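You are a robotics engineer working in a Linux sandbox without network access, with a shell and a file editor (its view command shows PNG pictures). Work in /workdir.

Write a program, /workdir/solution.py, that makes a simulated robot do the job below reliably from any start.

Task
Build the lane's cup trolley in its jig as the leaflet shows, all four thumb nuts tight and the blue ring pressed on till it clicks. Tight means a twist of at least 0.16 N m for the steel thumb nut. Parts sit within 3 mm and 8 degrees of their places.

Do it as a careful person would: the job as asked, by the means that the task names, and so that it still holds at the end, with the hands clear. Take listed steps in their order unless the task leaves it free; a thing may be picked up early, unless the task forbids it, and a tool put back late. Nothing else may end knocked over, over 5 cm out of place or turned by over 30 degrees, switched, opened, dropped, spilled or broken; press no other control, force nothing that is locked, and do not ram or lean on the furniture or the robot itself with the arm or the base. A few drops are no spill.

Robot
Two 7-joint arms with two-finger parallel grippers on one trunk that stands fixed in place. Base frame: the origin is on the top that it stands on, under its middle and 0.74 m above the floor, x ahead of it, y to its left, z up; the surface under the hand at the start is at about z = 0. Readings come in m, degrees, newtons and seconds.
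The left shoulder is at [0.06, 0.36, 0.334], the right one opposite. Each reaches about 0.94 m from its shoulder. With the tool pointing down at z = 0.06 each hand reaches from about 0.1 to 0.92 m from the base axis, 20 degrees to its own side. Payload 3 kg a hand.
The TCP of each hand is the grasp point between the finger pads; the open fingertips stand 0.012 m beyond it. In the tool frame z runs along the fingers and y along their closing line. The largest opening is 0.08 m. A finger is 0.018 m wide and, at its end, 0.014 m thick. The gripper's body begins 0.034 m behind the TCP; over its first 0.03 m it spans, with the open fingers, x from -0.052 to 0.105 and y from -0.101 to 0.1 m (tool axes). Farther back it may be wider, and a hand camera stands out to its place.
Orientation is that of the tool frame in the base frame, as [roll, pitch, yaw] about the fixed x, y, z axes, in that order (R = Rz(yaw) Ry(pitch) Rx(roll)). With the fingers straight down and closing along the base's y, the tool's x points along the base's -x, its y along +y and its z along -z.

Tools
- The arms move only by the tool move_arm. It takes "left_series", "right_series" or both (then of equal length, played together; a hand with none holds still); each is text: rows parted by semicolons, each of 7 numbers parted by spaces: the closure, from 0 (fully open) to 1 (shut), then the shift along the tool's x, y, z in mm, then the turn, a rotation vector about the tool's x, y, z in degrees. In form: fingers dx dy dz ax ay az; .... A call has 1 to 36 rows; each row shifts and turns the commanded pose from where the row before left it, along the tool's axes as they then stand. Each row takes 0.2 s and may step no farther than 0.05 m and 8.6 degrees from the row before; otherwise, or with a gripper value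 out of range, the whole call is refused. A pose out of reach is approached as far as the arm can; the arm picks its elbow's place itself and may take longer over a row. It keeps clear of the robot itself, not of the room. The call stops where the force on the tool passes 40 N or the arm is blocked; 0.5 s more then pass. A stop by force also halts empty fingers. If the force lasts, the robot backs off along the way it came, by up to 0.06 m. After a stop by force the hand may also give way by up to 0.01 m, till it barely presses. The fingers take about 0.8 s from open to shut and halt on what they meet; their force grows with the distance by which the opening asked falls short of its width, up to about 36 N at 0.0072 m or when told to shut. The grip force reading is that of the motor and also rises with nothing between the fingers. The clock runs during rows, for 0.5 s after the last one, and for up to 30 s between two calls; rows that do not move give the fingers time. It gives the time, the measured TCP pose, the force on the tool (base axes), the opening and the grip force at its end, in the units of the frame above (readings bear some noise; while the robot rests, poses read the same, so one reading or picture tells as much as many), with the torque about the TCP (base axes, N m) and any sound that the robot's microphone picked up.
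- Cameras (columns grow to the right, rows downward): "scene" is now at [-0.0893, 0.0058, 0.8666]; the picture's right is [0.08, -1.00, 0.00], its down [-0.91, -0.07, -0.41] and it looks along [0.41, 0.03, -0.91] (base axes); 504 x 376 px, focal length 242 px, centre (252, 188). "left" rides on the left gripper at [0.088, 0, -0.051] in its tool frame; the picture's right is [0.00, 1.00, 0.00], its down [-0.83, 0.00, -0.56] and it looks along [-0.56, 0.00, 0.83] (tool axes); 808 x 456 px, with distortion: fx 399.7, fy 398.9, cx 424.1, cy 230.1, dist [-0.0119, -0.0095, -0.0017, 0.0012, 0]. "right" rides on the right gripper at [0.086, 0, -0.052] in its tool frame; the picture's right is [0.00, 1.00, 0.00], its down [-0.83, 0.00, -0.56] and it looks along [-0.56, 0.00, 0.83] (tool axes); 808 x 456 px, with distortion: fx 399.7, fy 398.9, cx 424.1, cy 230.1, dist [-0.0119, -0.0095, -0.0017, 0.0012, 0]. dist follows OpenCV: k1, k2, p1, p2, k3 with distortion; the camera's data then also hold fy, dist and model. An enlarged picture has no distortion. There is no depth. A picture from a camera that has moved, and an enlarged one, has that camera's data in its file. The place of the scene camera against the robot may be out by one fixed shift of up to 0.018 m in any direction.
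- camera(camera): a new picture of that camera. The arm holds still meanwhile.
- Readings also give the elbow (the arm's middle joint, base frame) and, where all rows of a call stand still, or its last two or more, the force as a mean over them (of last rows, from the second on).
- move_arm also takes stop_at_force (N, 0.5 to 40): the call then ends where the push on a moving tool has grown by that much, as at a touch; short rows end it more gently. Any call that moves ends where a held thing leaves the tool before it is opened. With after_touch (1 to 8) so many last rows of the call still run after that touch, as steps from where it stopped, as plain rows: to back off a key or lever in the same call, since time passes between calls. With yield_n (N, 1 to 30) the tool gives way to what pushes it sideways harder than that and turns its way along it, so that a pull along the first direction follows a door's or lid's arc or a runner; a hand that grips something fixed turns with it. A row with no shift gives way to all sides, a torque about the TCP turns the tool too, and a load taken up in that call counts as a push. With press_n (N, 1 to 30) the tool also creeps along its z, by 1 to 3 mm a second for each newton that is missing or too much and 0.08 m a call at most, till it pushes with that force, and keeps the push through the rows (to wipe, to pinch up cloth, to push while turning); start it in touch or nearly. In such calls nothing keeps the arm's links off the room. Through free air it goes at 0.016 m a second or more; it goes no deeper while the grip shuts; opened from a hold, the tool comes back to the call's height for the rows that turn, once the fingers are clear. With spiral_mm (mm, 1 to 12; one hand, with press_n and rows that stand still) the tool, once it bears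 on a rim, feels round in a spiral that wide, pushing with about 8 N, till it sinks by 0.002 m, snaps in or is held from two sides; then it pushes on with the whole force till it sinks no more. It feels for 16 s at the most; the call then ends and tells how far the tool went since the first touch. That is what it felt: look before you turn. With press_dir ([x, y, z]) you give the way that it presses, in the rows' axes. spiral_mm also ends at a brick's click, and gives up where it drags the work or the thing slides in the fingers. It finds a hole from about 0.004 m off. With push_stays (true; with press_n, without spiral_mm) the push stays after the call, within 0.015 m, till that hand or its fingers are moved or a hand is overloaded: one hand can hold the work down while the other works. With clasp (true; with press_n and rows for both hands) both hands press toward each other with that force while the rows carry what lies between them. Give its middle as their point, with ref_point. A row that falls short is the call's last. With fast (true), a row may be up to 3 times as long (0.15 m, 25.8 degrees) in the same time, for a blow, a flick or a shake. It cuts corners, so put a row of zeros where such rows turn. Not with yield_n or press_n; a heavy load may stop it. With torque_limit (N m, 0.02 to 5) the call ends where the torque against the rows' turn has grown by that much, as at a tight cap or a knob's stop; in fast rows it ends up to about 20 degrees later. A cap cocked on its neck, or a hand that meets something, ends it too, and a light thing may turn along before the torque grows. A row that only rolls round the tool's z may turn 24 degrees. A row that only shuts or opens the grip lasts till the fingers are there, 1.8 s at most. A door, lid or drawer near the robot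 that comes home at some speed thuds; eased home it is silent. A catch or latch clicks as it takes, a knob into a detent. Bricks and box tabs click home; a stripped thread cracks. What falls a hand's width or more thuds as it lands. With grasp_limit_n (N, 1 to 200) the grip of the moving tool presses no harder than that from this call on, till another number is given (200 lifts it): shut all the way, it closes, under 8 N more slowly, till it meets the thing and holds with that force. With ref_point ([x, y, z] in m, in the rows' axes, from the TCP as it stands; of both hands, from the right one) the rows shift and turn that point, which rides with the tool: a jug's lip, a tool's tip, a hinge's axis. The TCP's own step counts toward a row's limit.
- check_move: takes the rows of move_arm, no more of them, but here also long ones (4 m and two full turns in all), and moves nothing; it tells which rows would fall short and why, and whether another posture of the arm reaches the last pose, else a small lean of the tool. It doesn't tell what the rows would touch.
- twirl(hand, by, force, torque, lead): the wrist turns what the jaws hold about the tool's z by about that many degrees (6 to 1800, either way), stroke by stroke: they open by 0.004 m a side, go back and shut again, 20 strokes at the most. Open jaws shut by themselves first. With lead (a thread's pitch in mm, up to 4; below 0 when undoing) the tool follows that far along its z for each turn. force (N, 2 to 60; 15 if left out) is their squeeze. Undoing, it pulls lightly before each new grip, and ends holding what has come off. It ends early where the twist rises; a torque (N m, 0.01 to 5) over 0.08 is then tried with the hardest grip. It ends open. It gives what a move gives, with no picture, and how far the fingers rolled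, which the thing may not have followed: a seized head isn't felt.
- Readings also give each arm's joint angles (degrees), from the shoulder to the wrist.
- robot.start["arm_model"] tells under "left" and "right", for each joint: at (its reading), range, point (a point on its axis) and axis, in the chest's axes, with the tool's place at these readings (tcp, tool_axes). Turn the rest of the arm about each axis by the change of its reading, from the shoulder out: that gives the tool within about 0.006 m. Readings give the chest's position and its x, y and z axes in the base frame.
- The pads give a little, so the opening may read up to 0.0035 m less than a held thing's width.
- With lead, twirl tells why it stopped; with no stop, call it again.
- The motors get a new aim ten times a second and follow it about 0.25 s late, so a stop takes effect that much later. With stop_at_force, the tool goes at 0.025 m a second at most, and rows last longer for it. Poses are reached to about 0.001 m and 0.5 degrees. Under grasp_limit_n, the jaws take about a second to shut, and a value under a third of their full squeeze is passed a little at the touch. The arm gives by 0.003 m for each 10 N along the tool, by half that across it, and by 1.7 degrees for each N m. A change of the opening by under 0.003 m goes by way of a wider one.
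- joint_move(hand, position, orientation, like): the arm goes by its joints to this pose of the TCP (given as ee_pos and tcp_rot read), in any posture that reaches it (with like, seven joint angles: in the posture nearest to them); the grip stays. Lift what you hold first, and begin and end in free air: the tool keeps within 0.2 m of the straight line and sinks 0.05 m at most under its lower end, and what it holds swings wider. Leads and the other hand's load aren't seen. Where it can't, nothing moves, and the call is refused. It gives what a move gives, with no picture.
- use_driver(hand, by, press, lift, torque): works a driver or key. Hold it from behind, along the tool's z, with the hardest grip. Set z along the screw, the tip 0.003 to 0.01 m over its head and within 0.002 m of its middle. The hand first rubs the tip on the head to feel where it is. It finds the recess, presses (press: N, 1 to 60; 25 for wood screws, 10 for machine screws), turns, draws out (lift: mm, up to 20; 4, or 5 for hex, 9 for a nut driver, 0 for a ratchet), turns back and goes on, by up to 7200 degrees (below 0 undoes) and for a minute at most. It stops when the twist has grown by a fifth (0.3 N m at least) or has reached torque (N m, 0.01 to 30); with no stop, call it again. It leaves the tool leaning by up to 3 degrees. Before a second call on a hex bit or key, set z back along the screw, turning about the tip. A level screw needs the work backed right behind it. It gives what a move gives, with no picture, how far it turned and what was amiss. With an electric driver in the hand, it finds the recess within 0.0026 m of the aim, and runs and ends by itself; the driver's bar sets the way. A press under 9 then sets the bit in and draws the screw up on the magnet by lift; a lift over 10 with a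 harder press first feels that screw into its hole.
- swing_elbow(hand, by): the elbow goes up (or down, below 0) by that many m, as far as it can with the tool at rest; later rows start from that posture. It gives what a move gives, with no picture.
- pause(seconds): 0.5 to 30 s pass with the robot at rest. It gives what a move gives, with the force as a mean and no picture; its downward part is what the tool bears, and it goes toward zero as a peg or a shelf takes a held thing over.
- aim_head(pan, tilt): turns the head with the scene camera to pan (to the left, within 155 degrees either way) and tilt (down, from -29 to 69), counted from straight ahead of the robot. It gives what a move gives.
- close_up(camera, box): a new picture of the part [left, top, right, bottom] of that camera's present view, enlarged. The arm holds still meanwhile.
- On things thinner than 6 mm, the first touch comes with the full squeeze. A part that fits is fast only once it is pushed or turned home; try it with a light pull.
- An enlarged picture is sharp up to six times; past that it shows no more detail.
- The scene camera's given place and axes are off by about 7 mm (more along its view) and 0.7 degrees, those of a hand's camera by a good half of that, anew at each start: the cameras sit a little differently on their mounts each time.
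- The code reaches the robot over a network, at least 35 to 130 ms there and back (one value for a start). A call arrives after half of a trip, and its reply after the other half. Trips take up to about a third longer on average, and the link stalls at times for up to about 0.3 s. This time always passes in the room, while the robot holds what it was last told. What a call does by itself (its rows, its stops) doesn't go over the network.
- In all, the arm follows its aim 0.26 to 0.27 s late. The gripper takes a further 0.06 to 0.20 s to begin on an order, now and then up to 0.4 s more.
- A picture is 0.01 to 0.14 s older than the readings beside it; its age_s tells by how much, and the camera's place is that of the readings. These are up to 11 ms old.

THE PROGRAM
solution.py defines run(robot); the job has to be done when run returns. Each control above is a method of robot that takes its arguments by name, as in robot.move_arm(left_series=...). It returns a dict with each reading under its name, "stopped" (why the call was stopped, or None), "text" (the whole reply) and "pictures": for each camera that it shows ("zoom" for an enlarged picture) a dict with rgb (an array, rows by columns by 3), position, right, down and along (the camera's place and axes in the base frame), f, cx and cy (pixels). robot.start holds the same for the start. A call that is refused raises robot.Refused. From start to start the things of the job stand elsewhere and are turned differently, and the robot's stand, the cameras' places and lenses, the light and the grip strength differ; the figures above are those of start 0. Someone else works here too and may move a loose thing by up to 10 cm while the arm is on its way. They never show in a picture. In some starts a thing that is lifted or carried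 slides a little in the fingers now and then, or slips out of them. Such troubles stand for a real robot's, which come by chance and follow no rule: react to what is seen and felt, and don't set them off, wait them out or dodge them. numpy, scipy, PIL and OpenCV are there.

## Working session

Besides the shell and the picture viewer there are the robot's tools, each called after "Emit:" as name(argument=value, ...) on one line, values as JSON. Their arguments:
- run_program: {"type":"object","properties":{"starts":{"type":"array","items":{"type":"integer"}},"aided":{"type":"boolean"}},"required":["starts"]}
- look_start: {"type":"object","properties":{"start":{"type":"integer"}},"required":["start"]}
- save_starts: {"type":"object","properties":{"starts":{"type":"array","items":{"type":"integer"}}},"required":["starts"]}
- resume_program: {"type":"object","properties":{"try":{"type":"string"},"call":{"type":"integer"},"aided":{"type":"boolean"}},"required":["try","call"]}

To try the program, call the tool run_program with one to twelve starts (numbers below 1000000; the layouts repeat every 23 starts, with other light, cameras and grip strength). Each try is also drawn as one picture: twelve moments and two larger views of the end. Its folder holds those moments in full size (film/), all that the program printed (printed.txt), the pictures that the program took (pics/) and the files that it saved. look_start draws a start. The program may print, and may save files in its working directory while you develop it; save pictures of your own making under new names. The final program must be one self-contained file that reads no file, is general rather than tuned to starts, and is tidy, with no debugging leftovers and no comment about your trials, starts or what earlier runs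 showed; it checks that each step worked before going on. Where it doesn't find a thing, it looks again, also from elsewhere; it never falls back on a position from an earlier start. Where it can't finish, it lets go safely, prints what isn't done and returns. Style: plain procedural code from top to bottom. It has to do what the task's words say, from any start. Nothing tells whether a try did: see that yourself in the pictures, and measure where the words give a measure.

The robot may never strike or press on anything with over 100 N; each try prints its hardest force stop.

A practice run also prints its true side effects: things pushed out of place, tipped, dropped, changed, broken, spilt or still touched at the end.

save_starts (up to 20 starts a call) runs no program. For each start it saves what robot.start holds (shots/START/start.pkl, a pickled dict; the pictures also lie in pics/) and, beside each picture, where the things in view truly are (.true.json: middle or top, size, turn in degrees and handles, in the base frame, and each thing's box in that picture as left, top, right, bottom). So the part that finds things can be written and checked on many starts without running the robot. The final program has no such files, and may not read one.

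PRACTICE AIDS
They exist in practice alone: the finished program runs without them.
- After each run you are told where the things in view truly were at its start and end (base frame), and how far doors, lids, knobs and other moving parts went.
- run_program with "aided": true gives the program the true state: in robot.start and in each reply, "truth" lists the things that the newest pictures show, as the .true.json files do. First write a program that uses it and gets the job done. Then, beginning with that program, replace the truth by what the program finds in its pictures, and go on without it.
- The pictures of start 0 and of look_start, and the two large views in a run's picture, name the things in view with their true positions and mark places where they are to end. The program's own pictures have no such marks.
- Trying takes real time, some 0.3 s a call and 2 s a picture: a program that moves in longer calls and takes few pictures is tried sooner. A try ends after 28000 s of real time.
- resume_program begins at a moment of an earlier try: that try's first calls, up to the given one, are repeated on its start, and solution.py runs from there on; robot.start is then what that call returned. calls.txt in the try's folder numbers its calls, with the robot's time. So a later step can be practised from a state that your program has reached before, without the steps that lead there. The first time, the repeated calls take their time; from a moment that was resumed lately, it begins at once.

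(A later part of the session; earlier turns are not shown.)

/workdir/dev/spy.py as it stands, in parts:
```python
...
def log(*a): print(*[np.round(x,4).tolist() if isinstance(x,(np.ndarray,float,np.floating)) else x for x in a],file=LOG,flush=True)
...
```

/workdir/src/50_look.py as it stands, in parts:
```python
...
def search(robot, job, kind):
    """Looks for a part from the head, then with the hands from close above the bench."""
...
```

```bash
cd /workdir; cat src/50_look.py src/60_work.py src/70_run.py; cat dev/spy.py
```

```text
# ---------------------------------------------------------------- looking

def enlarged(robot, camera, box):
    return robot.close_up(camera=camera, box=[float(side) for side in box])["pictures"]["zoom"]


def scene_view(robot, job, pan=0):
    """A sharp view of the bench from the head, with both arms out of the way."""
    for hand in sorted(SIDE, key=lambda hand: -tool_pose(job, hand)[0][0]):
        park(robot, job, hand)
    job["now"] = robot.aim_head(pan=pan, tilt=64)
    picture = robot.camera(camera="scene")["pictures"]["scene"]
    whole = view_of(picture, balanced(picture["rgb"]))
    size = np.array(picture["rgb"].shape[1::-1])
    corners = np.clip(project(whole, grid([-0.02, 0.8], [-0.56, 0.56]) @ turn(2, pan).T), 0, size)
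    low, high = corners.min(0), corners.max(0)
    tile = size * (((high - low) / [3, 2] + 4) / size).max()
    starts = grid(np.linspace(low[0], high[0] - tile[0], 3), np.linspace(low[1], high[1] - tile[1], 2))[:, :2]
    view = stitched([enlarged(robot, "scene", [*start, *start + tile]) for start in np.clip(starts, 0, size - tile)])
    return dict(view, place=view["place"] + job["scene shift"])


def hand_view(robot, job, hand):
    """What a hand's camera sees once the arm is at rest."""
    note(job, hand, robot.pause(seconds=0.5))
    picture = enlarged(robot, hand, [0, 0, *robot.start["pictures"][hand]["rgb"].shape[1::-1]])
    view = remounted(view_of(picture, balanced(picture["rgb"])), job["fix"].get(hand, np.zeros(6)))
    position, axes = tool_pose(job, hand)
    return dict(view, clear_rows=project(view, position + axes @ [0.012, 0, FINGERTIP])[1])


def find_work(robot, job):
    """Finds the jig and the leaflet; gives the view that showed them."""
    for pan in (0, 20, -20):
        view = scene_view(robot, job, pan)
        score, jig = find_jig(view, (0.4, 0), 0.5, 0.004, np.arange(0, 180, 3.0))
        leaflet = find_leaflet(view, jig) if score > 1.1 else None
        log('work', score, jig, leaflet)  # dev
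        if leaflet:
            job["jig"], job["leaflet"] = (jig[0], jig[1], leaflet[2] + wrap(jig[2] - leaflet[2], 180)), leaflet
            return view
    raise RuntimeError("the jig and the leaflet are not to be seen")


def measure_jig(robot, job, hand):
    """Looks at the jig from several sides to learn how the hand's camera sits and where this arm finds the chassis."""
    middle = at_height(job["jig"], 0)
    outward = middle - job["shoulder"][hand]
    for extra in (0, 25, -25):
        views = []
        for heading, sideways in ((60, 0), (-30, -0.07), (-30, 0.07), (-130, 0)):
            others = np.array([0, 15, -15, 30, -30, 45, -45])
            axes = pointing_down(np.degrees(np.arctan2(outward[1], outward[0])) - SIDE[hand] * heading + extra + others)
            if reach(robot, job, [hand], middle + axes @ [0.055, sideways, -0.195], axes, 0, np.abs(others))[0]:
                views.append(hand_view(robot, job, hand))
        fitted = fit_jig(views, job["jig"])
        if fitted:
            job["fix"][hand], job["chassis"][hand] = fitted
            return


def list_things(job, view):
    """Notes the loose parts, and the bare places on the bench, that the head's camera shows."""
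    job["things"] = find_things(job, view, np.array([0.4, 0, 0]), 0.56, 0.001)
    points, bench, _, _ = from_above(view, (0.35, 0), 0.4, 0.002, 0)
    bare = ndimage.distance_transform_edt(np.pad(bench > 0.5, 1))[1:-1, 1:-1] * 0.002
    job["bare"] = np.c_[points[::8, ::8].reshape(-1, 3), bare[::8, ::8].ravel()]
    log('things', [(t['kind'], t['foot'][:2].round(3).tolist(), round(float(t['miss']) * 1000, 1)) for t in job['things']])  # dev


def survey(robot, job):
    """Finds the jig and the parts, and sorts the hands, the one farther from the wall first."""
    view = find_work(robot, job)
    hands = sorted(SIDE, key=lambda hand: to_frame(job["leaflet"], job["shoulder"][hand])[1])
    for hand in reversed(hands):
        measure_jig(robot, job, hand)
    job["hands"] = [hand for hand in hands if hand in job["fix"]]
    if not job["hands"]:
        raise RuntimeError("the hand cameras don't make out the jig")
    chassis = job["chassis"][job["hands"][0]]
    shift = at_height(chassis, 0) - at_height(job["jig"], 0)
    job["scene shift"], job["jig"] = shift, chassis
    job["leaflet"] = (*(at_height(job["leaflet"], 0) + shift)[:2], job["leaflet"][2])
    list_things(job, dict(view, place=view["place"] + shift))


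def look_down(robot, job, hand):
    """Brings the list of loose parts up to date under a hand; gives the view and the parts in it."""
    view = hand_view(robot, job, hand)
    below = at_height(tool_pose(job, hand)[0], 0)
    seen = find_things(job, view, below, 0.14, 0.0005)
    for old in list(job["things"]):
        same = [new for new in seen if new["kind"] == old["kind"] and norm(new["foot"] - old["foot"]) < 0.02]
        for new in same:
            new["tries"] = old["tries"]
        if same or (norm(old["foot"] - below) < 0.06 and in_plain_view(view, old, 15)):
            forget(job, old)
    job["things"] += seen
    log('seen', [(t['kind'], t['foot'][:2].round(4).tolist(), round(float(t['miss']) * 1000, 1)) for t in seen])  # dev
    return view, seen


def forget(job, thing):
    job["things"] = [other for other in job["things"] if other is not thing]


def known(job, kind):
    return [thing for thing in job["things"] if thing["kind"] == kind]


def search(robot, job, kind):
    """Looks for a part from the head, then with the hands from close above the bench."""
    for pan in (0, 25, -25):
        list_things(job, scene_view(robot, job, pan))
        if known(job, kind):
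            return
    axes = pointing_down(np.arange(0, 360, 30.0))
    for spot in grid([0.15, 0.3, 0.45, 0.6], np.arange(-0.45, 0.5, 0.18)):
        hand, _ = reach(robot, job, job["hands"], at_height(spot, 0.2), axes, 0, np.zeros(len(axes)), 150)
        if hand:
            look_down(robot, job, hand)
        if known(job, kind):
            return
    raise RuntimeError(f"no {kind} is to be seen")


# ---------------------------------------------------------------- taking and putting down

def opening_for(width, spare=0.016):
    return np.minimum(width + spare, OPENING - 0.002)


def grips(job, thing):
    """The ways to take a part: TCP positions, tool axes, widths between the fingers and costs.

    A part on its side is best taken with the hand leaning far over, so that leaning the other way stands it up.
    """
    kind, part, up = thing["kind"], PARTS[thing["kind"]], thing["axes"][:, 2]
    if up[2] > 0.7:
        yaws, leans, _ = grid(np.arange(0, 360, 90 if kind == "clamp" else 15), [0] if kind == "deck" else LEANS).T
        axes = thing["axes"] @ pointing_down(yaws) @ turn(1, leans)
        targets = np.tile(thing["foot"] + part["grip"] * up, (len(axes), 1))
        widths = np.where((kind == "clamp") & (yaws % 180 > 0), CLAMP_LENGTH, part["width"])
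        costs = np.where(leans != 0, 110 + np.abs(leans), 0) + 40 * (widths > part["width"])
    else:
        yaws, leans, _ = grid([180, 0], LEANS).T
        axes = pointing_down(np.degrees(np.arctan2(up[1], up[0])) + yaws) @ turn(1, leans)
        either_way = kind in ("tag", "wheel", "clamp")
        targets = centre_of(thing) + np.outer(np.where((yaws == 0) & either_way, -0.004, 0.004), up)
        widths = np.full(len(axes), CLAMP_LENGTH if kind == "clamp" else part["width"])
        costs = np.minimum(4 * (leans + 30), 140 + np.abs(leans) / 5) + 150 * ((yaws == 0) & (not either_way))
    targets[:, 2] = np.maximum(targets[:, 2], lowest_tcp(axes))
    return targets, axes, widths, costs + crowding(obstacles(job, thing), targets, axes, opening_for(widths))


def settle_deck(view, deck):
    """Puts the deck where its edges are, with its lowest corner on the bench or on its rest."""
    foot, axes, share = fit_deck([view], deck["foot"], deck["axes"], np.array([10, 10, 30, 3, 3, 1]))
    lowest = (foot + (grid([-1, 1], [-1, 1]) * [*CHASSIS, 0]) @ axes.T)[:, 2].min()
    sight = foot - view["place"]
    deck["foot"], deck["axes"] = foot - sight / sight[2] * (lowest if lowest < 0.006 else 0), axes
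    log('deck', foot, deck['foot'], yaw_of(-axes), np.degrees(np.arccos(axes[2, 2])), lowest, share)  # dev
    return share > 0.4


def hover_over(robot, job, kind):
    """Brings an open hand over a part that it has just seen; gives the hand, the part and its grip, or None."""
    if not known(job, kind):
        search(robot, job, kind)
    thing = min(known(job, kind), key=lambda thing: thing["tries"] + norm(thing["foot"] - job["last seen"]))
    targets, axes, widths, costs = grips(job, thing)
    hand, index = reach(robot, job, job["hands"], targets, axes, HOVER - PARTS[kind]["grip"], costs)
    log('== hover', kind, thing['foot'], hand, index, None if index is None else costs[index])  # dev
    thing["tries"] += 0.02 if hand else 1
    if not hand:
        return None
    set_fingers(robot, job, hand, opening_for(widths[index]))
    job["last seen"] = thing["foot"]
    view, seen = look_down(robot, job, hand)
    same = [new for new in seen if new["kind"] == kind and norm((new["foot"] - thing["foot"])[:2]) < 0.02]
    if not same or (kind == "deck" and not settle_deck(view, same[0])):
        return None
    thing, planned, width = same[0], costs[index], widths[index]
    if kind in COLOURS:
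        settle_coloured(view, thing)
    thing["clutter"] = clutter_round(view, thing)
    targets, axes, widths, costs = grips(job, thing)
    likeness = (axes * job["aim"][hand][1]).sum((1, 2))
    index = likeness.argmax()
    log('   grip', index, costs[index], likeness[index], len(thing['clutter']))  # dev
    if likeness[index] > 2.95 and widths[index] == width and costs[index] < planned + 15:
        return hand, thing, targets[index], axes[index], width
    return None


def in_fingers(thing, position, axes, width):
    """How a part lies in the tool's axes once the fingers have centred it."""
    kind, turned = thing["kind"], axes.T @ thing["axes"]
    if kind in ("tag", "wheel", "clamp") and thing["axes"][2, 2] < 0.7 and turned[0, 2] < 0:
        turned = turned @ turn(0, 180)
    centre = (centre_of(thing) - position) @ axes * [1, 0, 1]
    return dict(kind=kind, width=width, foot=centre - turned @ middle_of(kind), axes=turned)


def lean_of(held):
    """The hand's lean at which the held part is upright."""
    return wrap(np.degrees(np.arctan2(held["axes"][0, 2], -held["axes"][2, 2])) - 60) + 60


def holding(job, hand, held):
    return abs(job["now"][hand + "_grip_width"] - held["width"] + 0.001) < 0.004


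def take(robot, job, kind):
    """Picks a part up; gives the hand and how the part lies in it."""
    for _ in range(12):
        found = hover_over(robot, job, kind)
        if not found:
            continue
        hand, thing, target, axes, width = found
        slide(robot, job, hand, target + [0, 0, 0.045], axes)
        if not slide(robot, job, hand, target, axes, step=0.005, stop_at_force=8)["stopped"]:
            position, axes = tool_pose(job, hand)
            held = in_fingers(thing, position, axes, width)
            set_fingers(robot, job, hand, 0)
            if holding(job, hand, held):
                forget(job, thing)
                back_out(robot, job, hand)
                log('   held', held['foot'] * 1000)  # dev
                if holding(job, hand, held):
                    return hand, held
        log('!! grip failed')  # dev
        set_fingers(robot, job, hand, opening_for(width))
        back_out(robot, job, hand)
    raise RuntimeError(f"the {kind} can't be picked up")


def carrying_poses(held, foot, yaws):
    """Tool poses that bring a held part upright to a place, at each of some yaws."""
    axes = turn(2, yaws) @ held["axes"].T
    return foot - axes @ held["foot"], axes


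def foot_height(job, hand, held):
    position, axes = tool_pose(job, hand)
    return (position + axes @ held["foot"])[2]


def let_go(robot, job, hand, held):
    set_fingers(robot, job, hand, opening_for(held["width"], 0.008))
    back_out(robot, job, hand)


def put_down(robot, job, hand, held):
    """Stands a held part on a bare place of the bench where it is easy to take."""
    kind, posts = held["kind"], obstacles(job)
    spots, bare = job["bare"][:, :3], job["bare"][:, 3]
    room = np.minimum(bare, (norm(spots[:, None, :2] - posts[:, :2]) - posts[:, 3]).min(1))
    room -= {"deck": norm(CHASSIS), "clamp": CLAMP_LENGTH / 2}.get(kind, PARTS[kind]["radius"])
    stretch = sum(np.abs(norm((spots - job["shoulder"][arm])[:, :2]) - 0.5) for arm in (hand, job["hands"][0]))
    axes = pointing_down(np.arange(0, 360, 15.0)) @ turn(1, np.clip(lean_of(held), -30, 52))
    points = (held["foot"] + outline_of(kind) @ held["axes"].T) @ axes[0, 2]
    for spot in spots[np.argsort(stretch - 8 * np.minimum(room, 0.04))[:30:3]]:
        targets = spot - axes @ centre_of(held)
        targets[:, 2] = max(-points.min(), lowest_tcp(axes[0]) - 0.0015)
        costs = crowding(posts, targets, axes, opening_for(held["width"]))
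        _, index = reach(robot, job, [hand], targets, axes, HOVER - targets[0, 2], costs, 150)
        log('== put down', spot, index, lean_of(held))  # dev
        if index is not None:
            slide(robot, job, hand, targets[index] + [0, 0, 0.015])
            slide(robot, job, hand, targets[index] - [0, 0, 0.001], step=0.003, stop_at_force=4)
            let_go(robot, job, hand, held)
            job["things"].append(loose(kind, spot, turn(2, yaw_of(-axes[index] @ held["axes"])), 0.0))
            job["last seen"] = spot
            return
    raise RuntimeError(f"there is no place to put the {kind} down")


# ---------------------------------------------------------------- building

def bring_over(robot, job, hand, held, step):
    """Carries a part over its place; gives its yaw there, or None if this hand can't get there."""
    kind, place, _, seat = step
    chassis = job["chassis"][hand]
    foot = from_frame(chassis, (*place, seat))
    yaws = chassis[2] + np.arange(0, 360, 180 if kind in ("clamp", "deck") else 15)
    targets, axes = carrying_poses(held, foot, yaws)
    costs = crowding(obstacles(job), targets, axes, opening_for(held["width"], 0.008))
    if kind == "nut":
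        outward = foot - job["shoulder"][hand]
        start = np.degrees(np.arctan2(outward[1], outward[0])) + WOUND_BACK[hand]
        yaws = np.array([start - yaw_of(held["axes"].T)])
        targets, axes = carrying_poses(held, foot, yaws)
        costs = np.zeros(1)
    _, index = reach(robot, job, [hand], targets, axes, HOVER - targets[0, 2], costs)
    log('== over', kind, hand, index, None if index is None else costs[index])  # dev
    return None if index is None else yaws[index]


def see_in_hand(robot, job, hand, held):
    """Corrects how the part lies in the fingers by what the hand's camera shows."""
    view = hand_view(robot, job, hand)
    position, axes = tool_pose(job, hand)
    if held["kind"] == "deck":
        view["clear_rows"] = len(view["rgb"])
        foot, turned, share = fit_deck([view], position + axes @ held["foot"], axes @ held["axes"],
                                       np.array([100, 100, 100, 20, 20, 3]))
        log('   deck in hand', held['foot'] * 1000, (foot - position) @ axes * 1000, Rotation.from_matrix(turned @ (axes @ held['axes']).T).as_rotvec(degrees=True), share)  # dev
        if share > 0.35:
            held["foot"], held["axes"] = (foot - position) @ axes, axes.T @ turned
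    log('   expect', position + axes @ centre_of(held))  # dev


def lower_in(robot, job, hand, held, step, yaw):
    """Lowers a part onto its place, feeling for the way if it meets a rim; tells whether it went in."""
    kind, place, touch, seat = step
    target, axes = carrying_poses(held, from_frame(job["chassis"][hand], (*place, seat)), yaw)
    above = target + [0, 0, touch - seat + 0.004]
    slide(robot, job, hand, above + [0, 0, 0.02], axes)
    line_up(robot, job, hand, above, axes)
    reply = slide(robot, job, hand, at_height(job["aim"][hand][0], target[2] - 0.003), step=0.004, stop_at_force=6)
    log('   lowered', foot_height(job, hand, held), seat)  # dev
    if kind == "nut":
        return foot_height(job, hand, held) < touch + 0.002
    if kind == "ring" and "snap" in reply["text"]:
        return True
    if foot_height(job, hand, held) > seat + 0.0025 and holding(job, hand, held):
        reply = stay(robot, job, hand, 10, press_n=10, spiral_mm=4, press_dir=(-axes[2]).tolist())
        job["aim"][hand] = tool_pose(job, hand)
        log('   spiralled', foot_height(job, hand, held), seat)  # dev
    return foot_height(job, hand, held) < seat + 0.0025 and holding(job, hand, held)


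def roll(robot, job, hand, angle, pace, sink=0.0, **options):
    """Turns the tool about its own axis, with a row for the fingers before and a row of rest after."""
    count = int(np.ceil(abs(angle) / pace))
    closure = job["closure"][hand]
    rows = [(0, 0)] + [(sink / count, angle / count)] * count + [(0, 0)]
    position, axes = job["aim"][hand]
    job["aim"][hand] = position + sink * axes[:, 2], axes @ turn(2, angle)
    text = ";".join(f"{closure:.3f} 0 0 {depth * 1000:.3f} 0 0 {by:.3f}" for depth, by in rows)
    return note(job, hand, robot.move_arm(**{hand + "_series": text}, **options))


def tighten(robot, job, hand, held, step):
    """Runs a nut down its stud and tightens it; tells whether it holds against the proof torque."""
    width = held["width"]
    middle, start = job["aim"][hand]
    lowest = step[3] + 0.016

    def wind_back():
        job["closure"][hand] = 1 - (width + 0.009) / OPENING
        turned = wrap(yaw_of(start) - yaw_of(job["aim"][hand][1]) - 150) + 150
        sink = np.clip(job["aim"][hand][0][2] - lowest, 0, NUT_PITCH * turned / 360)
        roll(robot, job, hand, -turned, 24, sink)

    for _ in range(18):
        job["closure"][hand] = 1 - (width - 0.003) / OPENING
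        seated = roll(robot, job, hand, STROKE, 24, torque_limit=0.07)["stopped"]
        if not holding(job, hand, held):
            return False
        wind_back()
        if seated:
            set_fingers(robot, job, hand, 0, grasp_limit_n=36)
            roll(robot, job, hand, 60, 4)
            wind_back()
            set_fingers(robot, job, hand, 0)
            reply = roll(robot, job, hand, 60, 2, torque_limit=PROOF_TORQUE)
            log('   proof', reply['stopped'])  # dev
            if reply["stopped"]:
                return True
            wind_back()
    return False


def fit_part(robot, job, step):
    """Fetches a part and fits it; after a failure it is put down and taken anew."""
    kind = step[0]
    for _ in range(6):
        hand, held = take(robot, job, kind)
        yaw = None
        if abs(lean_of(held)) < 5 and (kind != "nut" or hand == job["hands"][0]):
            yaw = bring_over(robot, job, hand, held, step)
        if yaw is not None and holding(job, hand, held):
            see_in_hand(robot, job, hand, held)
            if lower_in(robot, job, hand, held, step, yaw) and (kind != "nut" or tighten(robot, job, hand, held, step)):
                let_go(robot, job, hand, held)
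                job["built"].append(step)
                hand_view(robot, job, hand)  # dev
                return
            log('!! not in')  # dev
            back_out(robot, job, hand)
        if holding(job, hand, held):
            put_down(robot, job, hand, held)
    raise RuntimeError(f"the {kind} won't go in")


def run(robot):
    robot = Spy(robot)  # dev
    start = robot.start
    job = {"now": start, "closure": dict.fromkeys(SIDE, 0.0), "limits": np.array(start["arm_model"]["right"]["range"]),
           "shoulder": {hand: np.add(start["chest position"], start["arm_model"][hand]["point"][0]) for hand in SIDE},
           "leaflet": (9.0, 0.0, -90.0), "scene shift": np.zeros(3), "fix": {}, "chassis": {},
           "things": [], "built": [], "last seen": np.array([0.35, 0.0, 0.0])}
    job["aim"] = {hand: tool_pose(job, hand) for hand in SIDE}
    try:
        survey(robot, job)
        for step in STEPS[:LAST]:
            fit_part(robot, job, step)
        for hand in SIDE:
            park(robot, job, hand)
    except (RuntimeError, robot.Refused) as trouble:
        print("Stopped:", trouble)
        print("Not done:", ", ".join(step[0] for step in STEPS[len(job["built"]):]))
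LOG=open('log.txt','w')
LAST=99
def log(*a): print(*[np.round(x,4).tolist() if isinstance(x,(np.ndarray,float,np.floating)) else x for x in a],file=LOG,flush=True)
NAMES={'belt clamp':'clamp','sensor tag':'tag','brass bush':'bush','guide wheel':'wheel','trolley deck':'deck','steel thumb nut':'nut','cup ring':'ring'}
class Spy:
    def __init__(s,r): s.r=r; s.Refused=r.Refused; s.start=r.start; s.n=0; s.now=r.start; s.rec=[]
    def __getattr__(s,n):
        f=getattr(s.r,n)
        def g(**k):
            try: r=f(**k)
            except s.r.Refused as e:
                log('REFUSED',n,str(e)[:200]); raise
            s.n+=1
            hs=[h for h in SIDE if h+'_series' in k or k.get('hand')==h]
            if 'left_ee_pos' in r: s.now=r
            if n in('move_arm','joint_move'):
                h=hs[0]
                extra=[l[:230] for l in r['text'].split('\n') if l.strip() and not l.startswith(('t:','left_','right_','chest','head','left joints','right joints'))]
                log(f'  #{s.n}',n[0],r['t'],h[0],r[h+'_ee_pos'],r[h+'_tcp_rot'],'F',r[h+'_force'],'T',r[h+'_torque'][2],'w',r[h+'_grip_width'],r[h+'_grasp_force'],[round(x) for x in r[h+'_joint angles']],{a:v for a,v in k.items() if not a.endswith('series')} if n[0]=='m' else '',extra or '')
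            if n=='check_move' and 'every row' not in r['text']: log('  CHECK',r['text'][:500].replace('\n',' '))
            if n=='close_up':
                T=r.get('truth') or []; T=T['things'] if isinstance(T,dict) else T
                c=k['camera']; near=[]
                if c in SIDE:
                    p=np.array(s.now[c+'_ee_pos']); near=[(NAMES.get(t['name'],t['name']),t['centre'],t['yaw'],t['tilt']) for t in T if norm((t['centre']-p)[:2])<0.02]
                log(f'  #{s.n} picture',c,near)
                s.rec.append(dict(n=s.n,cam=c,truth=T,now={a:v for a,v in s.now.items() if a not in('pictures','truth','text')}))
                import pickle; pickle.dump(s.rec,open('rec.pkl','wb'))
            return r
        return g
```

```bash
cd /workdir; ls runs | grep 028 | tr '\n' ' '; for d in runs/028_*; do echo "== $d"; grep -n -E '!!|spiralled|proof|CHECK|put down|REFUSED|topped' $d/log.txt | cut -c1-110 | awk '{print substr($0,1,100)}' | grep -v -E 'proof|REFUSED' | head -12; grep -c proof $d/log.txt; done 2>&1 | head -170
```

```text
028_start1 028_start10 028_start11 028_start12 028_start13 028_start14 028_start3 028_start4 028_start5 028_start7 028_start8 028_start9 == runs/028_start1
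53:  #53 m 80.1 r [0.3757, -0.1206, 0.0343] [179.8, -0.2, -45.1] F [0.7, -0.7, 1.1] T 0.02 w 0.0153 
82:  #77 m 111.9 l [0.3507, -0.1449, 0.0362] [179.9, -0.2, 45.0] F [1.8, 0.5, 1.2] T -0.01 w 0.0127 
149:  #136 m 180.4 l [0.3484, -0.0654, 0.0379] [180.0, -0.2, 90.5] F [-0.2, 0.0, 0.4] T -0.01 w 0.01
234:  #215 m 258.2 r [0.4286, -0.1463, 0.0378] [179.7, -0.3, -104.7] F [0.3, 0.8, 0.1] T -0.03 w 0.0
257:  #235 m 284.1 r [0.3081, -0.1089, 0.0376] [-179.8, 0.3, -89.7] F [-0.3, -0.2, 0.5] T 0.01 w 0.0
0
== runs/028_start10
57:  #55 m 79.9 l [0.3758, 0.1201, 0.0353] [-179.8, -0.1, 45.1] F [-1.1, 0.1, 1.7] T -0.01 w 0.0153 
82:  #77 m 105.3 l [0.349, 0.1443, 0.0356] [180.0, 0.2, -45.4] F [0.5, -0.1, 0.4] T 0.03 w 0.0129 32
107:  #99 m 131.3 l [0.4286, 0.1458, 0.0385] [180.0, 0.1, -15.2] F [0.5, 0.2, 0.2] T -0.01 w 0.011 3
132:  #121 m 159.5 l [0.3498, 0.0672, 0.0381] [-180.0, 0.1, 120.1] F [0.0, -0.5, -0.4] T 0.01 w 0.01
157:  #143 m 186.2 l [0.3865, 0.1886, 0.039] [180.0, 0.1, 150.1] F [-1.0, 0.3, 0.9] T 0.01 w 0.0106 
182:  #165 m 212.6 l [0.3064, 0.1086, 0.0373] [-179.8, 0.0, 120.3] F [0.4, -0.2, -1.5] T 0.0 w 0.011
207:  #187 m 238.9 l [0.4282, 0.1461, 0.0365] [-180.0, -0.1, 165.0] F [-0.2, -0.4, 1.5] T -0.03 w 0.
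232:  #209 m 267.4 l [0.3496, 0.0659, 0.0369] [179.9, -0.3, 120.4] F [0.1, -0.2, -0.3] T -0.01 w 0.0
261:  #233 m 299.4 r [0.3869, 0.1863, 0.0366] [179.9, -0.1, -89.9] F [-0.7, -0.3, 0.7] T 0.03 w 0.03
286:  #255 m 325.0 r [0.3078, 0.1065, 0.037] [179.8, -0.2, -89.9] F [-0.2, 0.4, 0.7] T 0.04 w 0.0312
312:  #277 m 354.5 l [0.3688, 0.1261, 0.0607] [179.7, 0.6, 120.0] F [-2.3, 0.7, 2.9] T 0.08 w 0.0506
336:  #299 m 382.5 l [0.427, 0.1461, 0.0672] [-179.9, -0.3, -125.5] F [-0.5, -1.2, 0.5] T 0.01 w 0.0
4
== runs/028_start11
57:  #55 m 76.8 l [0.3748, 0.121, 0.0346] [-180.0, 0.1, 45.3] F [-1.1, 0.9, 2.4] T 0.01 w 0.0148 45.
82:  #77 m 101.4 l [0.3498, 0.1447, 0.0362] [-180.0, -0.2, -44.5] F [-0.2, 0.1, -0.3] T -0.04 w 0.01
105:  #97 m 125.2 l [0.4281, 0.147, 0.0386] [-179.8, -0.2, 0.1] F [-0.1, -0.5, 0.4] T -0.02 w 0.0107
128:  #117 m 151.9 l [0.3483, 0.067, 0.0385] [180.0, 0.4, 120.3] F [0.9, 0.0, -0.3] T 0.0 w 0.0112 4
153:  #139 m 178.3 l [0.3876, 0.1876, 0.0376] [-180.0, 0.2, 150.2] F [0.5, 0.0, -0.6] T 0.01 w 0.010
178:  #161 m 204.4 l [0.3068, 0.1083, 0.0385] [-179.7, 0.1, 120.0] F [-0.4, -1.0, 0.1] T 0.02 w 0.01
203:  #183 m 231.4 l [0.4282, 0.1468, 0.0373] [179.9, -0.1, 165.5] F [0.7, 0.6, 0.6] T -0.04 w 0.030
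226:  #203 m 257.7 l [0.348, 0.0669, 0.0367] [-179.9, -0.1, -59.7] F [-0.4, -0.1, 0.7] T 0.01 w 0.03
254:  #226 m 291.0 r [0.3856, 0.1881, 0.037] [-179.7, 0.4, -74.7] F [-0.2, -0.2, 0.3] T 0.0 w 0.0307
278:  #247 m 321.1 l [0.3069, 0.1081, 0.0372] [-179.8, 0.0, 120.2] F [-0.5, 0.1, -0.4] T 0.03 w 0.03
302:  #267 m 344.5 l [0.3674, 0.1263, 0.0596] [-179.8, 0.1, -179.8] F [0.1, 0.3, -0.6] T 0.02 w 0.05
326:  #289 m 370.5 l [0.4283, 0.147, 0.0671] [179.9, 0.1, -124.9] F [-1.0, 1.0, 1.6] T 0.05 w 0.0215
4
== runs/028_start12
55:  #54 m 80.0 l [0.375, 0.1207, 0.0349] [-179.9, 0.1, 45.2] F [-0.3, 0.1, 0.6] T -0.01 w 0.015 42.
80:  #76 m 108.2 l [0.3488, 0.1458, 0.0437] [-180.0, 0.0, -44.7] F [1.0, 0.5, 0.1] T 0.01 w 0.0128 4
82:  #77 m 114.6 l [0.3515, 0.1436, 0.0371] [-179.9, 0.8, -44.5] F [-0.5, -0.4, 1.3] T -0.03 w 0.012
83:   spiralled 0.0163 0.016
107:  #99 m 144.8 l [0.4293, 0.1464, 0.0374] [179.8, 0.1, -14.7] F [0.6, 0.3, -0.4] T 0.02 w 0.0108 
130:  #119 m 171.4 l [0.3498, 0.067, 0.0411] [179.9, 0.1, -14.7] F [0.7, 0.3, 0.4] T -0.01 w 0.0105 
132:  #120 m 176.4 l [0.3487, 0.0682, 0.041] [179.4, -0.3, -15.1] F [1.3, -0.7, 0.1] T -0.01 w 0.010
133:   spiralled 0.0184 0.016
161:  #144 m 210.7 r [0.3866, 0.1882, 0.038] [179.6, 0.0, -104.8] F [-0.7, -0.5, 0.1] T -0.01 w 0.01
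184:  #164 m 236.1 r [0.307, 0.1083, 0.0384] [179.7, 0.0, -149.7] F [0.0, -0.6, 0.8] T -0.01 w 0.011
208:  #185 m 265.4 l [0.4288, 0.1466, 0.0367] [-180.0, 0.0, 165.1] F [0.7, -0.9, 0.1] T 0.01 w 0.031
233:  #207 m 291.5 l [0.348, 0.0678, 0.0371] [-179.9, -0.1, 120.1] F [-0.5, -0.9, 0.4] T 0.0 w 0.031
3
== runs/028_start13
54:  #53 m 78.3 l [0.374, 0.12, 0.0339] [-179.9, 0.2, 45.1] F [0.5, -0.6, 0.0] T 0.0 w 0.0149 44.7 [
74:!! grip failed
102:  #93 m 132.5 l [0.349, 0.1443, 0.0355] [179.9, 0.0, 135.2] F [0.7, 0.6, 1.3] T 0.02 w 0.0122 45
125:  #113 m 157.6 l [0.4286, 0.1464, 0.0388] [-179.7, 0.2, 135.1] F [-0.5, -0.8, 0.7] T 0.0 w 0.011
148:  #133 m 182.6 l [0.3481, 0.0664, 0.0377] [-179.8, 0.2, 120.2] F [0.4, -0.4, 0.7] T 0.04 w 0.010
173:  #155 m 212.0 l [0.3871, 0.1872, 0.0379] [-180.0, 0.0, 149.8] F [-0.4, 0.7, 1.0] T -0.02 w 0.01
197:  #176 m 238.7 l [0.3071, 0.1087, 0.038] [180.0, 0.1, 149.8] F [0.3, 0.4, 0.6] T 0.02 w 0.0109 4
222:  #198 m 265.9 l [0.4298, 0.1468, 0.0369] [-179.9, 0.0, 179.8] F [0.5, -0.4, 0.3] T -0.02 w 0.03
247:  #220 m 293.2 l [0.3488, 0.0664, 0.0374] [-179.7, 0.2, 120.1] F [-0.5, -0.5, 0.7] T -0.03 w 0.0
271:  #241 m 320.2 l [0.3863, 0.1882, 0.037] [180.0, 0.1, 150.3] F [0.8, -0.2, -0.6] T 0.0 w 0.0307 
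294:  #261 m 346.8 l [0.3069, 0.1078, 0.0368] [-179.6, 0.0, 90.2] F [-0.4, -0.4, 0.8] T -0.02 w 0.03
320:  #283 m 371.4 l [0.3676, 0.1264, 0.0776] [179.7, 0.2, 120.0] F [-0.5, 0.5, -1.6] T 0.0 w 0.0505
4
== runs/028_start14
55:  #54 m 77.2 l [0.3737, 0.1186, 0.0353] [-179.7, -0.2, 44.8] F [0.0, 0.1, 0.4] T -0.03 w 0.0151 3
80:  #76 m 104.3 l [0.351, 0.1444, 0.0362] [-180.0, 0.0, -45.1] F [1.3, -1.0, -0.6] T -0.04 w 0.0129
105:  #98 m 131.6 l [0.4286, 0.1452, 0.0379] [-179.9, 0.0, -30.4] F [0.3, 0.3, 0.4] T 0.01 w 0.0111 
135:  #123 m 167.0 r [0.3487, 0.0666, 0.0374] [179.9, -0.2, -90.4] F [-1.2, 0.3, -0.4] T -0.03 w 0.0
159:  #144 m 195.1 r [0.3865, 0.1877, 0.0378] [-179.8, -0.1, -75.1] F [0.2, 0.2, 0.0] T 0.04 w 0.010
183:  #165 m 225.5 l [0.3079, 0.1076, 0.0391] [-179.9, 0.1, -59.8] F [-0.2, 0.5, 0.6] T -0.02 w 0.01
206:  #185 m 253.3 l [0.4299, 0.1453, 0.0364] [-179.8, 0.1, 164.8] F [0.6, -0.7, 1.2] T -0.02 w 0.03
231:  #207 m 280.6 l [0.348, 0.0672, 0.0367] [180.0, 0.0, 90.0] F [-0.3, 0.4, -0.2] T 0.02 w 0.0307 
261:  #232 m 314.3 r [0.3866, 0.1869, 0.0369] [-179.9, 0.1, -105.1] F [0.4, 0.2, 0.7] T -0.02 w 0.03
286:  #254 m 341.2 r [0.308, 0.1075, 0.0407] [180.0, 0.3, -90.1] F [-0.8, 1.3, -0.3] T 0.0 w 0.0301 
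288:  #255 m 347.5 r [0.3091, 0.1057, 0.0405] [-180.0, 0.5, -89.9] F [-1.4, 1.1, 0.4] T -0.05 w 0.03
289:   spiralled 0.0252 0.022
3
== runs/028_start3
57:  #55 m 80.5 l [0.3747, 0.1214, 0.034] [179.7, -0.2, 45.0] F [0.4, 0.2, 1.0] T -0.02 w 0.0153 27.
82:  #77 m 108.5 l [0.3499, 0.1465, 0.0357] [180.0, -0.2, 134.6] F [0.1, -0.4, 1.3] T 0.01 w 0.0131 
105:  #97 m 135.9 l [0.4274, 0.1461, 0.0383] [-179.8, 0.1, 44.8] F [0.2, 0.7, 0.4] T -0.01 w 0.0105 
129:  #118 m 163.8 l [0.3483, 0.0678, 0.0374] [179.7, -0.2, 59.9] F [-0.1, -0.1, -0.4] T 0.03 w 0.01
177:== put down [0.398, 0.0, 0.0] 12 -30.0003
179:  #160 m 224.2 r [0.3974, 0.0007, 0.0242] [179.9, 30.0, 0.0] F [-0.4, -0.2, -0.7] T -0.01 w 0.01
203:  #181 m 254.9 l [0.3057, 0.1096, 0.0807] [179.7, -0.1, -179.8] F [-0.2, -0.3, 1.4] T -0.01 w 0.
205:  #182 m 260.7 l [0.3073, 0.1076, 0.0374] [-180.0, 0.3, -179.9] F [0.5, 0.9, 3.2] T 0.01 w 0.011
206:   spiralled 0.0161 0.016
229:  #203 m 289.1 l [0.4301, 0.1461, 0.0375] [-179.8, -0.1, 165.0] F [-0.6, 0.3, 0.3] T 0.0 w 0.031
252:  #223 m 315.1 l [0.3487, 0.0678, 0.0372] [179.9, -0.1, 120.2] F [0.7, -1.2, 0.6] T -0.03 w 0.03
277:  #245 m 342.9 l [0.3877, 0.1888, 0.0571] [179.7, 0.0, 149.8] F [-0.4, -0.6, 0.8] T -0.01 w 0.03
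4
== runs/028_start4
60:  #56 m 79.0 l [0.3745, 0.1206, 0.0361] [-179.9, -0.1, 44.8] F [0.6, 0.1, 0.6] T -0.02 w 0.0149 3
85:  #78 m 105.7 l [0.3507, 0.145, 0.0367] [179.6, -0.1, 134.7] F [0.5, 0.5, 0.7] T 0.01 w 0.0128 36
109:  #99 m 131.4 l [0.4293, 0.1454, 0.04] [180.0, 0.0, 135.0] F [0.0, 0.6, 0.2] T -0.01 w 0.0105 36
134:  #121 m 156.8 l [0.3497, 0.0667, 0.038] [-179.8, -0.2, 149.6] F [-0.2, -0.6, 0.7] T -0.02 w 0.0
159:  #143 m 182.5 l [0.3856, 0.1882, 0.0376] [179.9, 0.0, -179.9] F [0.8, -0.6, 0.5] T -0.01 w 0.01
183:  #164 m 212.0 l [0.3058, 0.1086, 0.0377] [-179.7, -0.2, -59.7] F [4.0, 1.7, -0.2] T -0.02 w 0.0
208:  #186 m 241.1 l [0.4279, 0.147, 0.0371] [180.0, 0.1, 164.7] F [-0.6, -0.4, -0.3] T 0.0 w 0.0308
232:  #207 m 266.8 l [0.3493, 0.0653, 0.0377] [-180.0, -0.2, 120.1] F [0.6, -0.2, -0.4] T -0.02 w 0.
257:  #229 m 294.0 l [0.3854, 0.1891, 0.0366] [-179.8, -0.2, 119.7] F [0.5, 0.1, 0.1] T 0.01 w 0.030
302:  #261 m 335.8 r [0.3056, 0.108, 0.0378] [-179.9, -0.1, -59.8] F [3.1, 0.0, -0.2] T -0.01 w 0.03
319:  #275 j 354.4 r [0.3671, 0.1256, 0.1256] [-179.8, 0.2, -89.6] F [-0.4, 0.4, -0.4] T 0.0 w 0.0 2
352:  #305 m 389.3 r [0.3672, 0.1282, 0.0758] [-179.8, 0.4, -89.7] F [0.3, -0.5, -0.8] T 0.04 w 0.05
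5
== runs/028_start5
64:  #58 m 83.7 l [0.376, -0.1228, 0.035] [180.0, -0.2, 134.9] F [-0.1, 2.0, 0.9] T 0.0 w 0.0152 24.
116:== put down [0.222, 0.112, 0.0] 15 -21.0
141:  #130 m 165.7 r [0.3511, -0.1452, 0.0359] [-179.9, 0.3, 45.2] F [-0.1, 0.1, 0.8] T -0.03 w 0.01
166:  #152 m 193.2 r [0.3484, -0.067, 0.0377] [-179.9, 0.0, 60.0] F [0.3, 0.4, 0.4] T 0.0 w 0.011 25
190:  #173 m 223.9 r [0.4277, -0.1449, 0.0374] [179.7, 0.1, 135.0] F [-0.2, -0.9, 0.0] T 0.0 w 0.010
213:  #191 j 251.1 l [0.0536, -0.0828, 0.0192] [-165.4, 21.5, -33.5] F [0.0, -0.4, 1.6] T -0.02 w 0.
223:  #201 m 260.0 l [0.3067, -0.109, 0.0773] [-179.8, 0.0, 29.7] F [0.5, 0.1, -0.2] T -0.02 w 0.010
225:  #202 m 266.2 l [0.3099, -0.1072, 0.0342] [180.0, 0.6, 29.7] F [-0.3, 1.5, -0.3] T -0.01 w 0.01
226:   spiralled 0.0122 0.016
250:  #224 m 296.2 r [0.3864, -0.1874, 0.0383] [-179.9, -0.2, -134.9] F [-0.2, 0.3, 0.2] T 0.01 w 0.
273:  #244 m 322.0 r [0.3487, -0.0668, 0.0371] [179.9, 0.2, -105.0] F [-0.3, -0.6, 1.0] T -0.01 w 0.
296:  #264 m 348.1 r [0.4278, -0.1456, 0.0374] [179.9, 0.2, -164.8] F [0.1, 0.7, -0.5] T 0.02 w 0.03
4
== runs/028_start7
56:  #54 m 77.5 l [0.3749, 0.1214, 0.0345] [-179.7, 0.0, 45.0] F [0.2, -1.0, 0.9] T 0.04 w 0.0152 31
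58:  #55 m 78.5 l [0.3757, 0.1206, 0.0351] [-179.5, 0.0, 45.0] F [0.1, 1.7, 0.5] T -0.02 w 0.024 0.0
80:  #75 m 103.6 l [0.3509, 0.1468, 0.0431] [179.8, -0.2, 134.8] F [0.3, 0.1, 0.0] T 0.05 w 0.013 31
82:  #76 m 110.7 l [0.3506, 0.1434, 0.0371] [179.7, -0.9, 135.1] F [-1.0, 0.8, 2.1] T 0.0 w 0.013 32
83:   spiralled 0.0161 0.016
111:  #100 m 144.0 r [0.428, 0.1452, 0.0387] [179.9, 0.0, 135.1] F [-0.2, 0.4, 1.3] T 0.02 w 0.0107 
136:  #122 m 172.9 r [0.3491, 0.0679, 0.0369] [-179.9, 0.2, -150.0] F [0.9, 0.5, -0.6] T -0.01 w 0.0
162:  #145 m 206.5 l [0.3867, 0.1879, 0.0371] [179.8, -0.1, 149.9] F [0.1, 0.1, 1.1] T -0.01 w 0.010
185:  #165 m 235.4 l [0.3083, 0.109, 0.0377] [-179.8, -0.1, 119.9] F [-0.8, -0.3, 0.1] T -0.01 w 0.0
215:  #190 m 269.7 r [0.4282, 0.1466, 0.0379] [-179.6, 0.0, -134.8] F [0.0, 0.4, 0.3] T -0.02 w 0.03
239:  #211 m 301.3 l [0.3496, 0.0673, 0.0379] [179.8, 0.1, -60.0] F [-0.9, -0.2, 0.7] T -0.01 w 0.03
264:  #233 m 330.1 l [0.3861, 0.1889, 0.0379] [180.0, 0.1, -29.8] F [0.1, -0.1, 0.9] T 0.02 w 0.0308
3
== runs/028_start8
60:  #56 m 78.7 l [0.3751, 0.1218, 0.0339] [179.9, 0.3, 45.2] F [-1.1, 0.2, -0.2] T -0.01 w 0.0151 2
84:  #77 m 104.2 l [0.3504, 0.1449, 0.0362] [-179.8, 0.1, 135.3] F [0.2, -1.0, 0.2] T 0.05 w 0.0131 
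99:  #90 m 121.0 l [0.5296, 0.2116, 0.1205] [-179.9, 0.1, 165.1] F [0.3, -0.9, -0.3] T -0.01 w 0.0 1
101:!! grip failed
0
== runs/028_start9
55:!! grip failed
98:  #88 m 126.9 r [0.3742, 0.1212, 0.0339] [-179.9, 0.1, -134.9] F [0.5, -0.6, 1.0] T 0.02 w 0.0153
122:  #109 m 157.1 l [0.3507, 0.144, 0.0357] [-179.9, 0.3, 135.0] F [-1.0, -0.7, 0.9] T -0.02 w 0.01
147:  #131 m 186.3 l [0.43, 0.1469, 0.038] [-179.8, 0.1, -164.3] F [-0.9, 0.4, 0.0] T 0.0 w 0.0109 3
172:  #153 m 218.0 l [0.3514, 0.0665, 0.0375] [-179.9, 0.0, 165.6] F [-0.1, 0.6, -0.1] T 0.0 w 0.011
197:  #175 m 247.3 l [0.3866, 0.1876, 0.0379] [180.0, 0.3, -179.9] F [-0.2, 0.7, 1.0] T 0.0 w 0.0109
226:  #199 m 282.5 r [0.3083, 0.1104, 0.0387] [179.9, 0.2, -90.3] F [-0.1, -0.5, 0.2] T -0.03 w 0.01
252:  #222 m 315.1 l [0.4285, 0.1478, 0.0379] [-180.0, 0.0, 165.1] F [-0.5, -0.2, 0.7] T 0.02 w 0.03
276:  #243 m 342.4 l [0.3491, 0.0662, 0.0364] [179.8, 0.1, 90.2] F [0.6, 0.5, 0.2] T -0.03 w 0.0311 
301:  #265 m 371.5 l [0.3854, 0.188, 0.0371] [-179.8, 0.2, 90.5] F [0.1, -0.3, 1.8] T -0.01 w 0.0301
325:  #286 m 399.6 l [0.3082, 0.108, 0.0369] [-179.8, -0.2, 90.4] F [-1.0, 0.3, -0.2] T 0.01 w 0.031
351:  #308 m 426.5 l [0.368, 0.1268, 0.0617] [179.8, 0.1, 75.3] F [0.4, 0.4, 0.6] T 0.05 w 0.0505 31
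4
```

```bash
cd /workdir; cat > dev/ev.py <<'EOF'
import sys,re,glob
# ev.py RUNPREFIX : one line a start of notable events
for d in sorted(glob.glob('runs/'+sys.argv[1]+'*')):
    L=open(d+'/log.txt').read().split('\n'); out=[]; n='0'; kind=''
    for l in L:
        m=re.match(r'  #(\d+) ',l)
        if m:
            n=m.group(1)
            if re.search(r'passed 40|blocked|overload',l) : out.append(f'{n}:STOP')
            s=re.findall(r'heard: ?([a-z, ]+)',l)
            if s: out.append(f'{n}:~'+s[0][:12])
            if 'left the' in l or 'slipped' in l or 'slid' in l: out.append(f'{n}:LOST')
        elif l.startswith('== hover'): kind=l.split()[2]
        elif l.startswith('!!'): out.append(f'{n}:{kind}!'+l[3:].replace(' ','_')[:30])
        elif 'spiralled' in l: a=l.split(); out.append(f'{n}:{kind}@sp{(float(a[1])-float(a[2]))*1000:.0f}')
        elif 'proof' in l: out.append('P' if 'None' not in l else 'p0')
        elif l.startswith('== put'): out.append(f'{n}:{kind}-put')
        elif 'CHECK' in l: out.append(f'{n}:chk')
    print(d[5:],' '.join(out))
EOF
python3 dev/ev.py 028; grep -h -o "\['[A-Za-z].*" runs/028_*/log.txt | grep -v "clamp\|'tag\|'bush\|'wheel\|'nut'\|'deck\|'ring" | sed 's/[0-9.]\+/N/g' | cut -c1-200 | sort | uniq -c | sort -rn | head -20
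```

```text
028_start1 
028_start10 P 345:nut-put P 413:nut-put P 477:nut-put P 551:~snap
028_start11 P P 372:nut-put P 440:nut-put P 506:~snap
028_start12 77:tag@sp0 120:bush@sp2 P P P
028_start13 68:tag!grip_failed 284:deck@sp1 301:nut-put P 361:nut!grip_failed 370:nut!grip_failed 379:nut!grip_failed P 437:nut-put P 502:nut-put P 571:~snap
028_start14 255:wheel@sp3 255:wheel!not_in 257:wheel-put P P P
028_start3 157:bush-put 182:bush@sp0 246:wheel@sp0 269:wheel@sp-0 291:deck@sp0 P 353:nut-put P P 462:nut-put P 528:~snap
028_start4 275:LOST 306:deck@sp0 P P P 453:nut-put 468:~thud 468:LOST p0 p0 545:nut!not_in
028_start5 107:tag-put 202:bush@sp-4 309:wheel@sp-0 P P P 482:nut-put P 550:~snap
028_start7 76:tag@sp0 P P 421:nut!not_in 435:nut-put P
028_start8 90:LOST 90:bush!grip_failed
028_start9 50:clamp!grip_failed P P P P 521:~snap 521:ring@sp-0
    839 ['stops so far: N, the hardest at N N']
     48 ['stopped in row N (left hand): the torque grew by the amount asked; the commanded pose is now the measured one']
     17 ['stops so far: N, the hardest at N N', "stopped in row N (right hand): the force on the tool changed by as much as was asked; the commanded pose now lies on the row's line, as far along as the tool g
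     17 ['stops so far: N, the hardest at N N', "stopped in row N (left hand): the force on the tool changed by as much as was asked; the commanded pose now lies on the row's line, as far along as the tool go
     16 ['stops so far: N, the hardest at N N', 'stopped in row N (left hand): the torque grew by the amount asked; the commanded pose is now the measured one']
      8 ['stops so far: N, the hardest at N N', 'stopped in row N (right hand): the torque grew by the amount asked; the commanded pose is now the measured one']
      5 ['stops so far: N, the hardest at N N', 'stopped in row N (left hand): the force on the tool passed its limit at N N (the readings are from after the stop); the commanded pose is now the measured one'
      5 ['stops so far: N, the hardest at N N', 'stopped (right hand): the force on the tool passed its limit at N N (the readings are from after the stop); the commanded pose is now the measured one']
      3 ['heard: snap', "stopped in row N (left hand): the force on the tool changed by as much as was asked; the commanded pose now lies on the row's line, as far along as the tool got"]
      2 ['the left tool went since the first touch: [N, -N, -N]', 'stopped in row N (left hand): it sank and bears again, or is held from two sides; the commanded pose is now the measured one']
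      2 ['heard: snap', 'stops so far: N, the hardest at N N', "stopped in row N (right hand): the force on the tool changed by as much as was asked; the commanded pose now lies on the row's line, as far alon
      1 ['the right tool went since the first touch: [N, N, -N]', 'stops so far: N, the hardest at N N', 'stopped in row N (right hand): it sank and bears again, or is held from two sides; the commanded pose 
      1 ['the right tool went since the first touch: [N, -N, N]', 'stopped in row N (right hand): it sank and bears again, or is held from two sides; the commanded pose is now the measured one']
      1 ['the right tool went since the first touch: [-N, -N, -N]']
      1 ['the right tool went since the first touch: [-N, -N, -N]', 'heard: snap', 'stopped in row N (right hand): it sank and bears again, or is held from two sides; the commanded pose is now the measured on
      1 ['the left tool went since the first touch: [N, N, -N]', 'stops so far: N, the hardest at N N', 'stopped in row N (left hand): it sank and bears again, or is held from two sides; the commanded pose is
      1 ['the left tool went since the first touch: [N, N, -N]', 'stopped in row N (left hand): it sank and bears again, or is held from two sides; the commanded pose is now the measured one']
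      1 ['the left tool went since the first touch: [N, -N, N]', 'stops so far: N, the hardest at N N', 'stopped in row N (left hand): it sank and bears again, or is held from two sides; the commanded pose is
      1 ['the left tool went since the first touch: [N, -N, N]', 'stopped in row N (left hand): it sank and bears again, or is held from two sides; the commanded pose is now the measured one']
      1 ['the left tool went since the first touch: [-N, N, N]', 'stopped in row N (left hand): it sank and bears again, or is held from two sides; the commanded pose is now the measured one']
```

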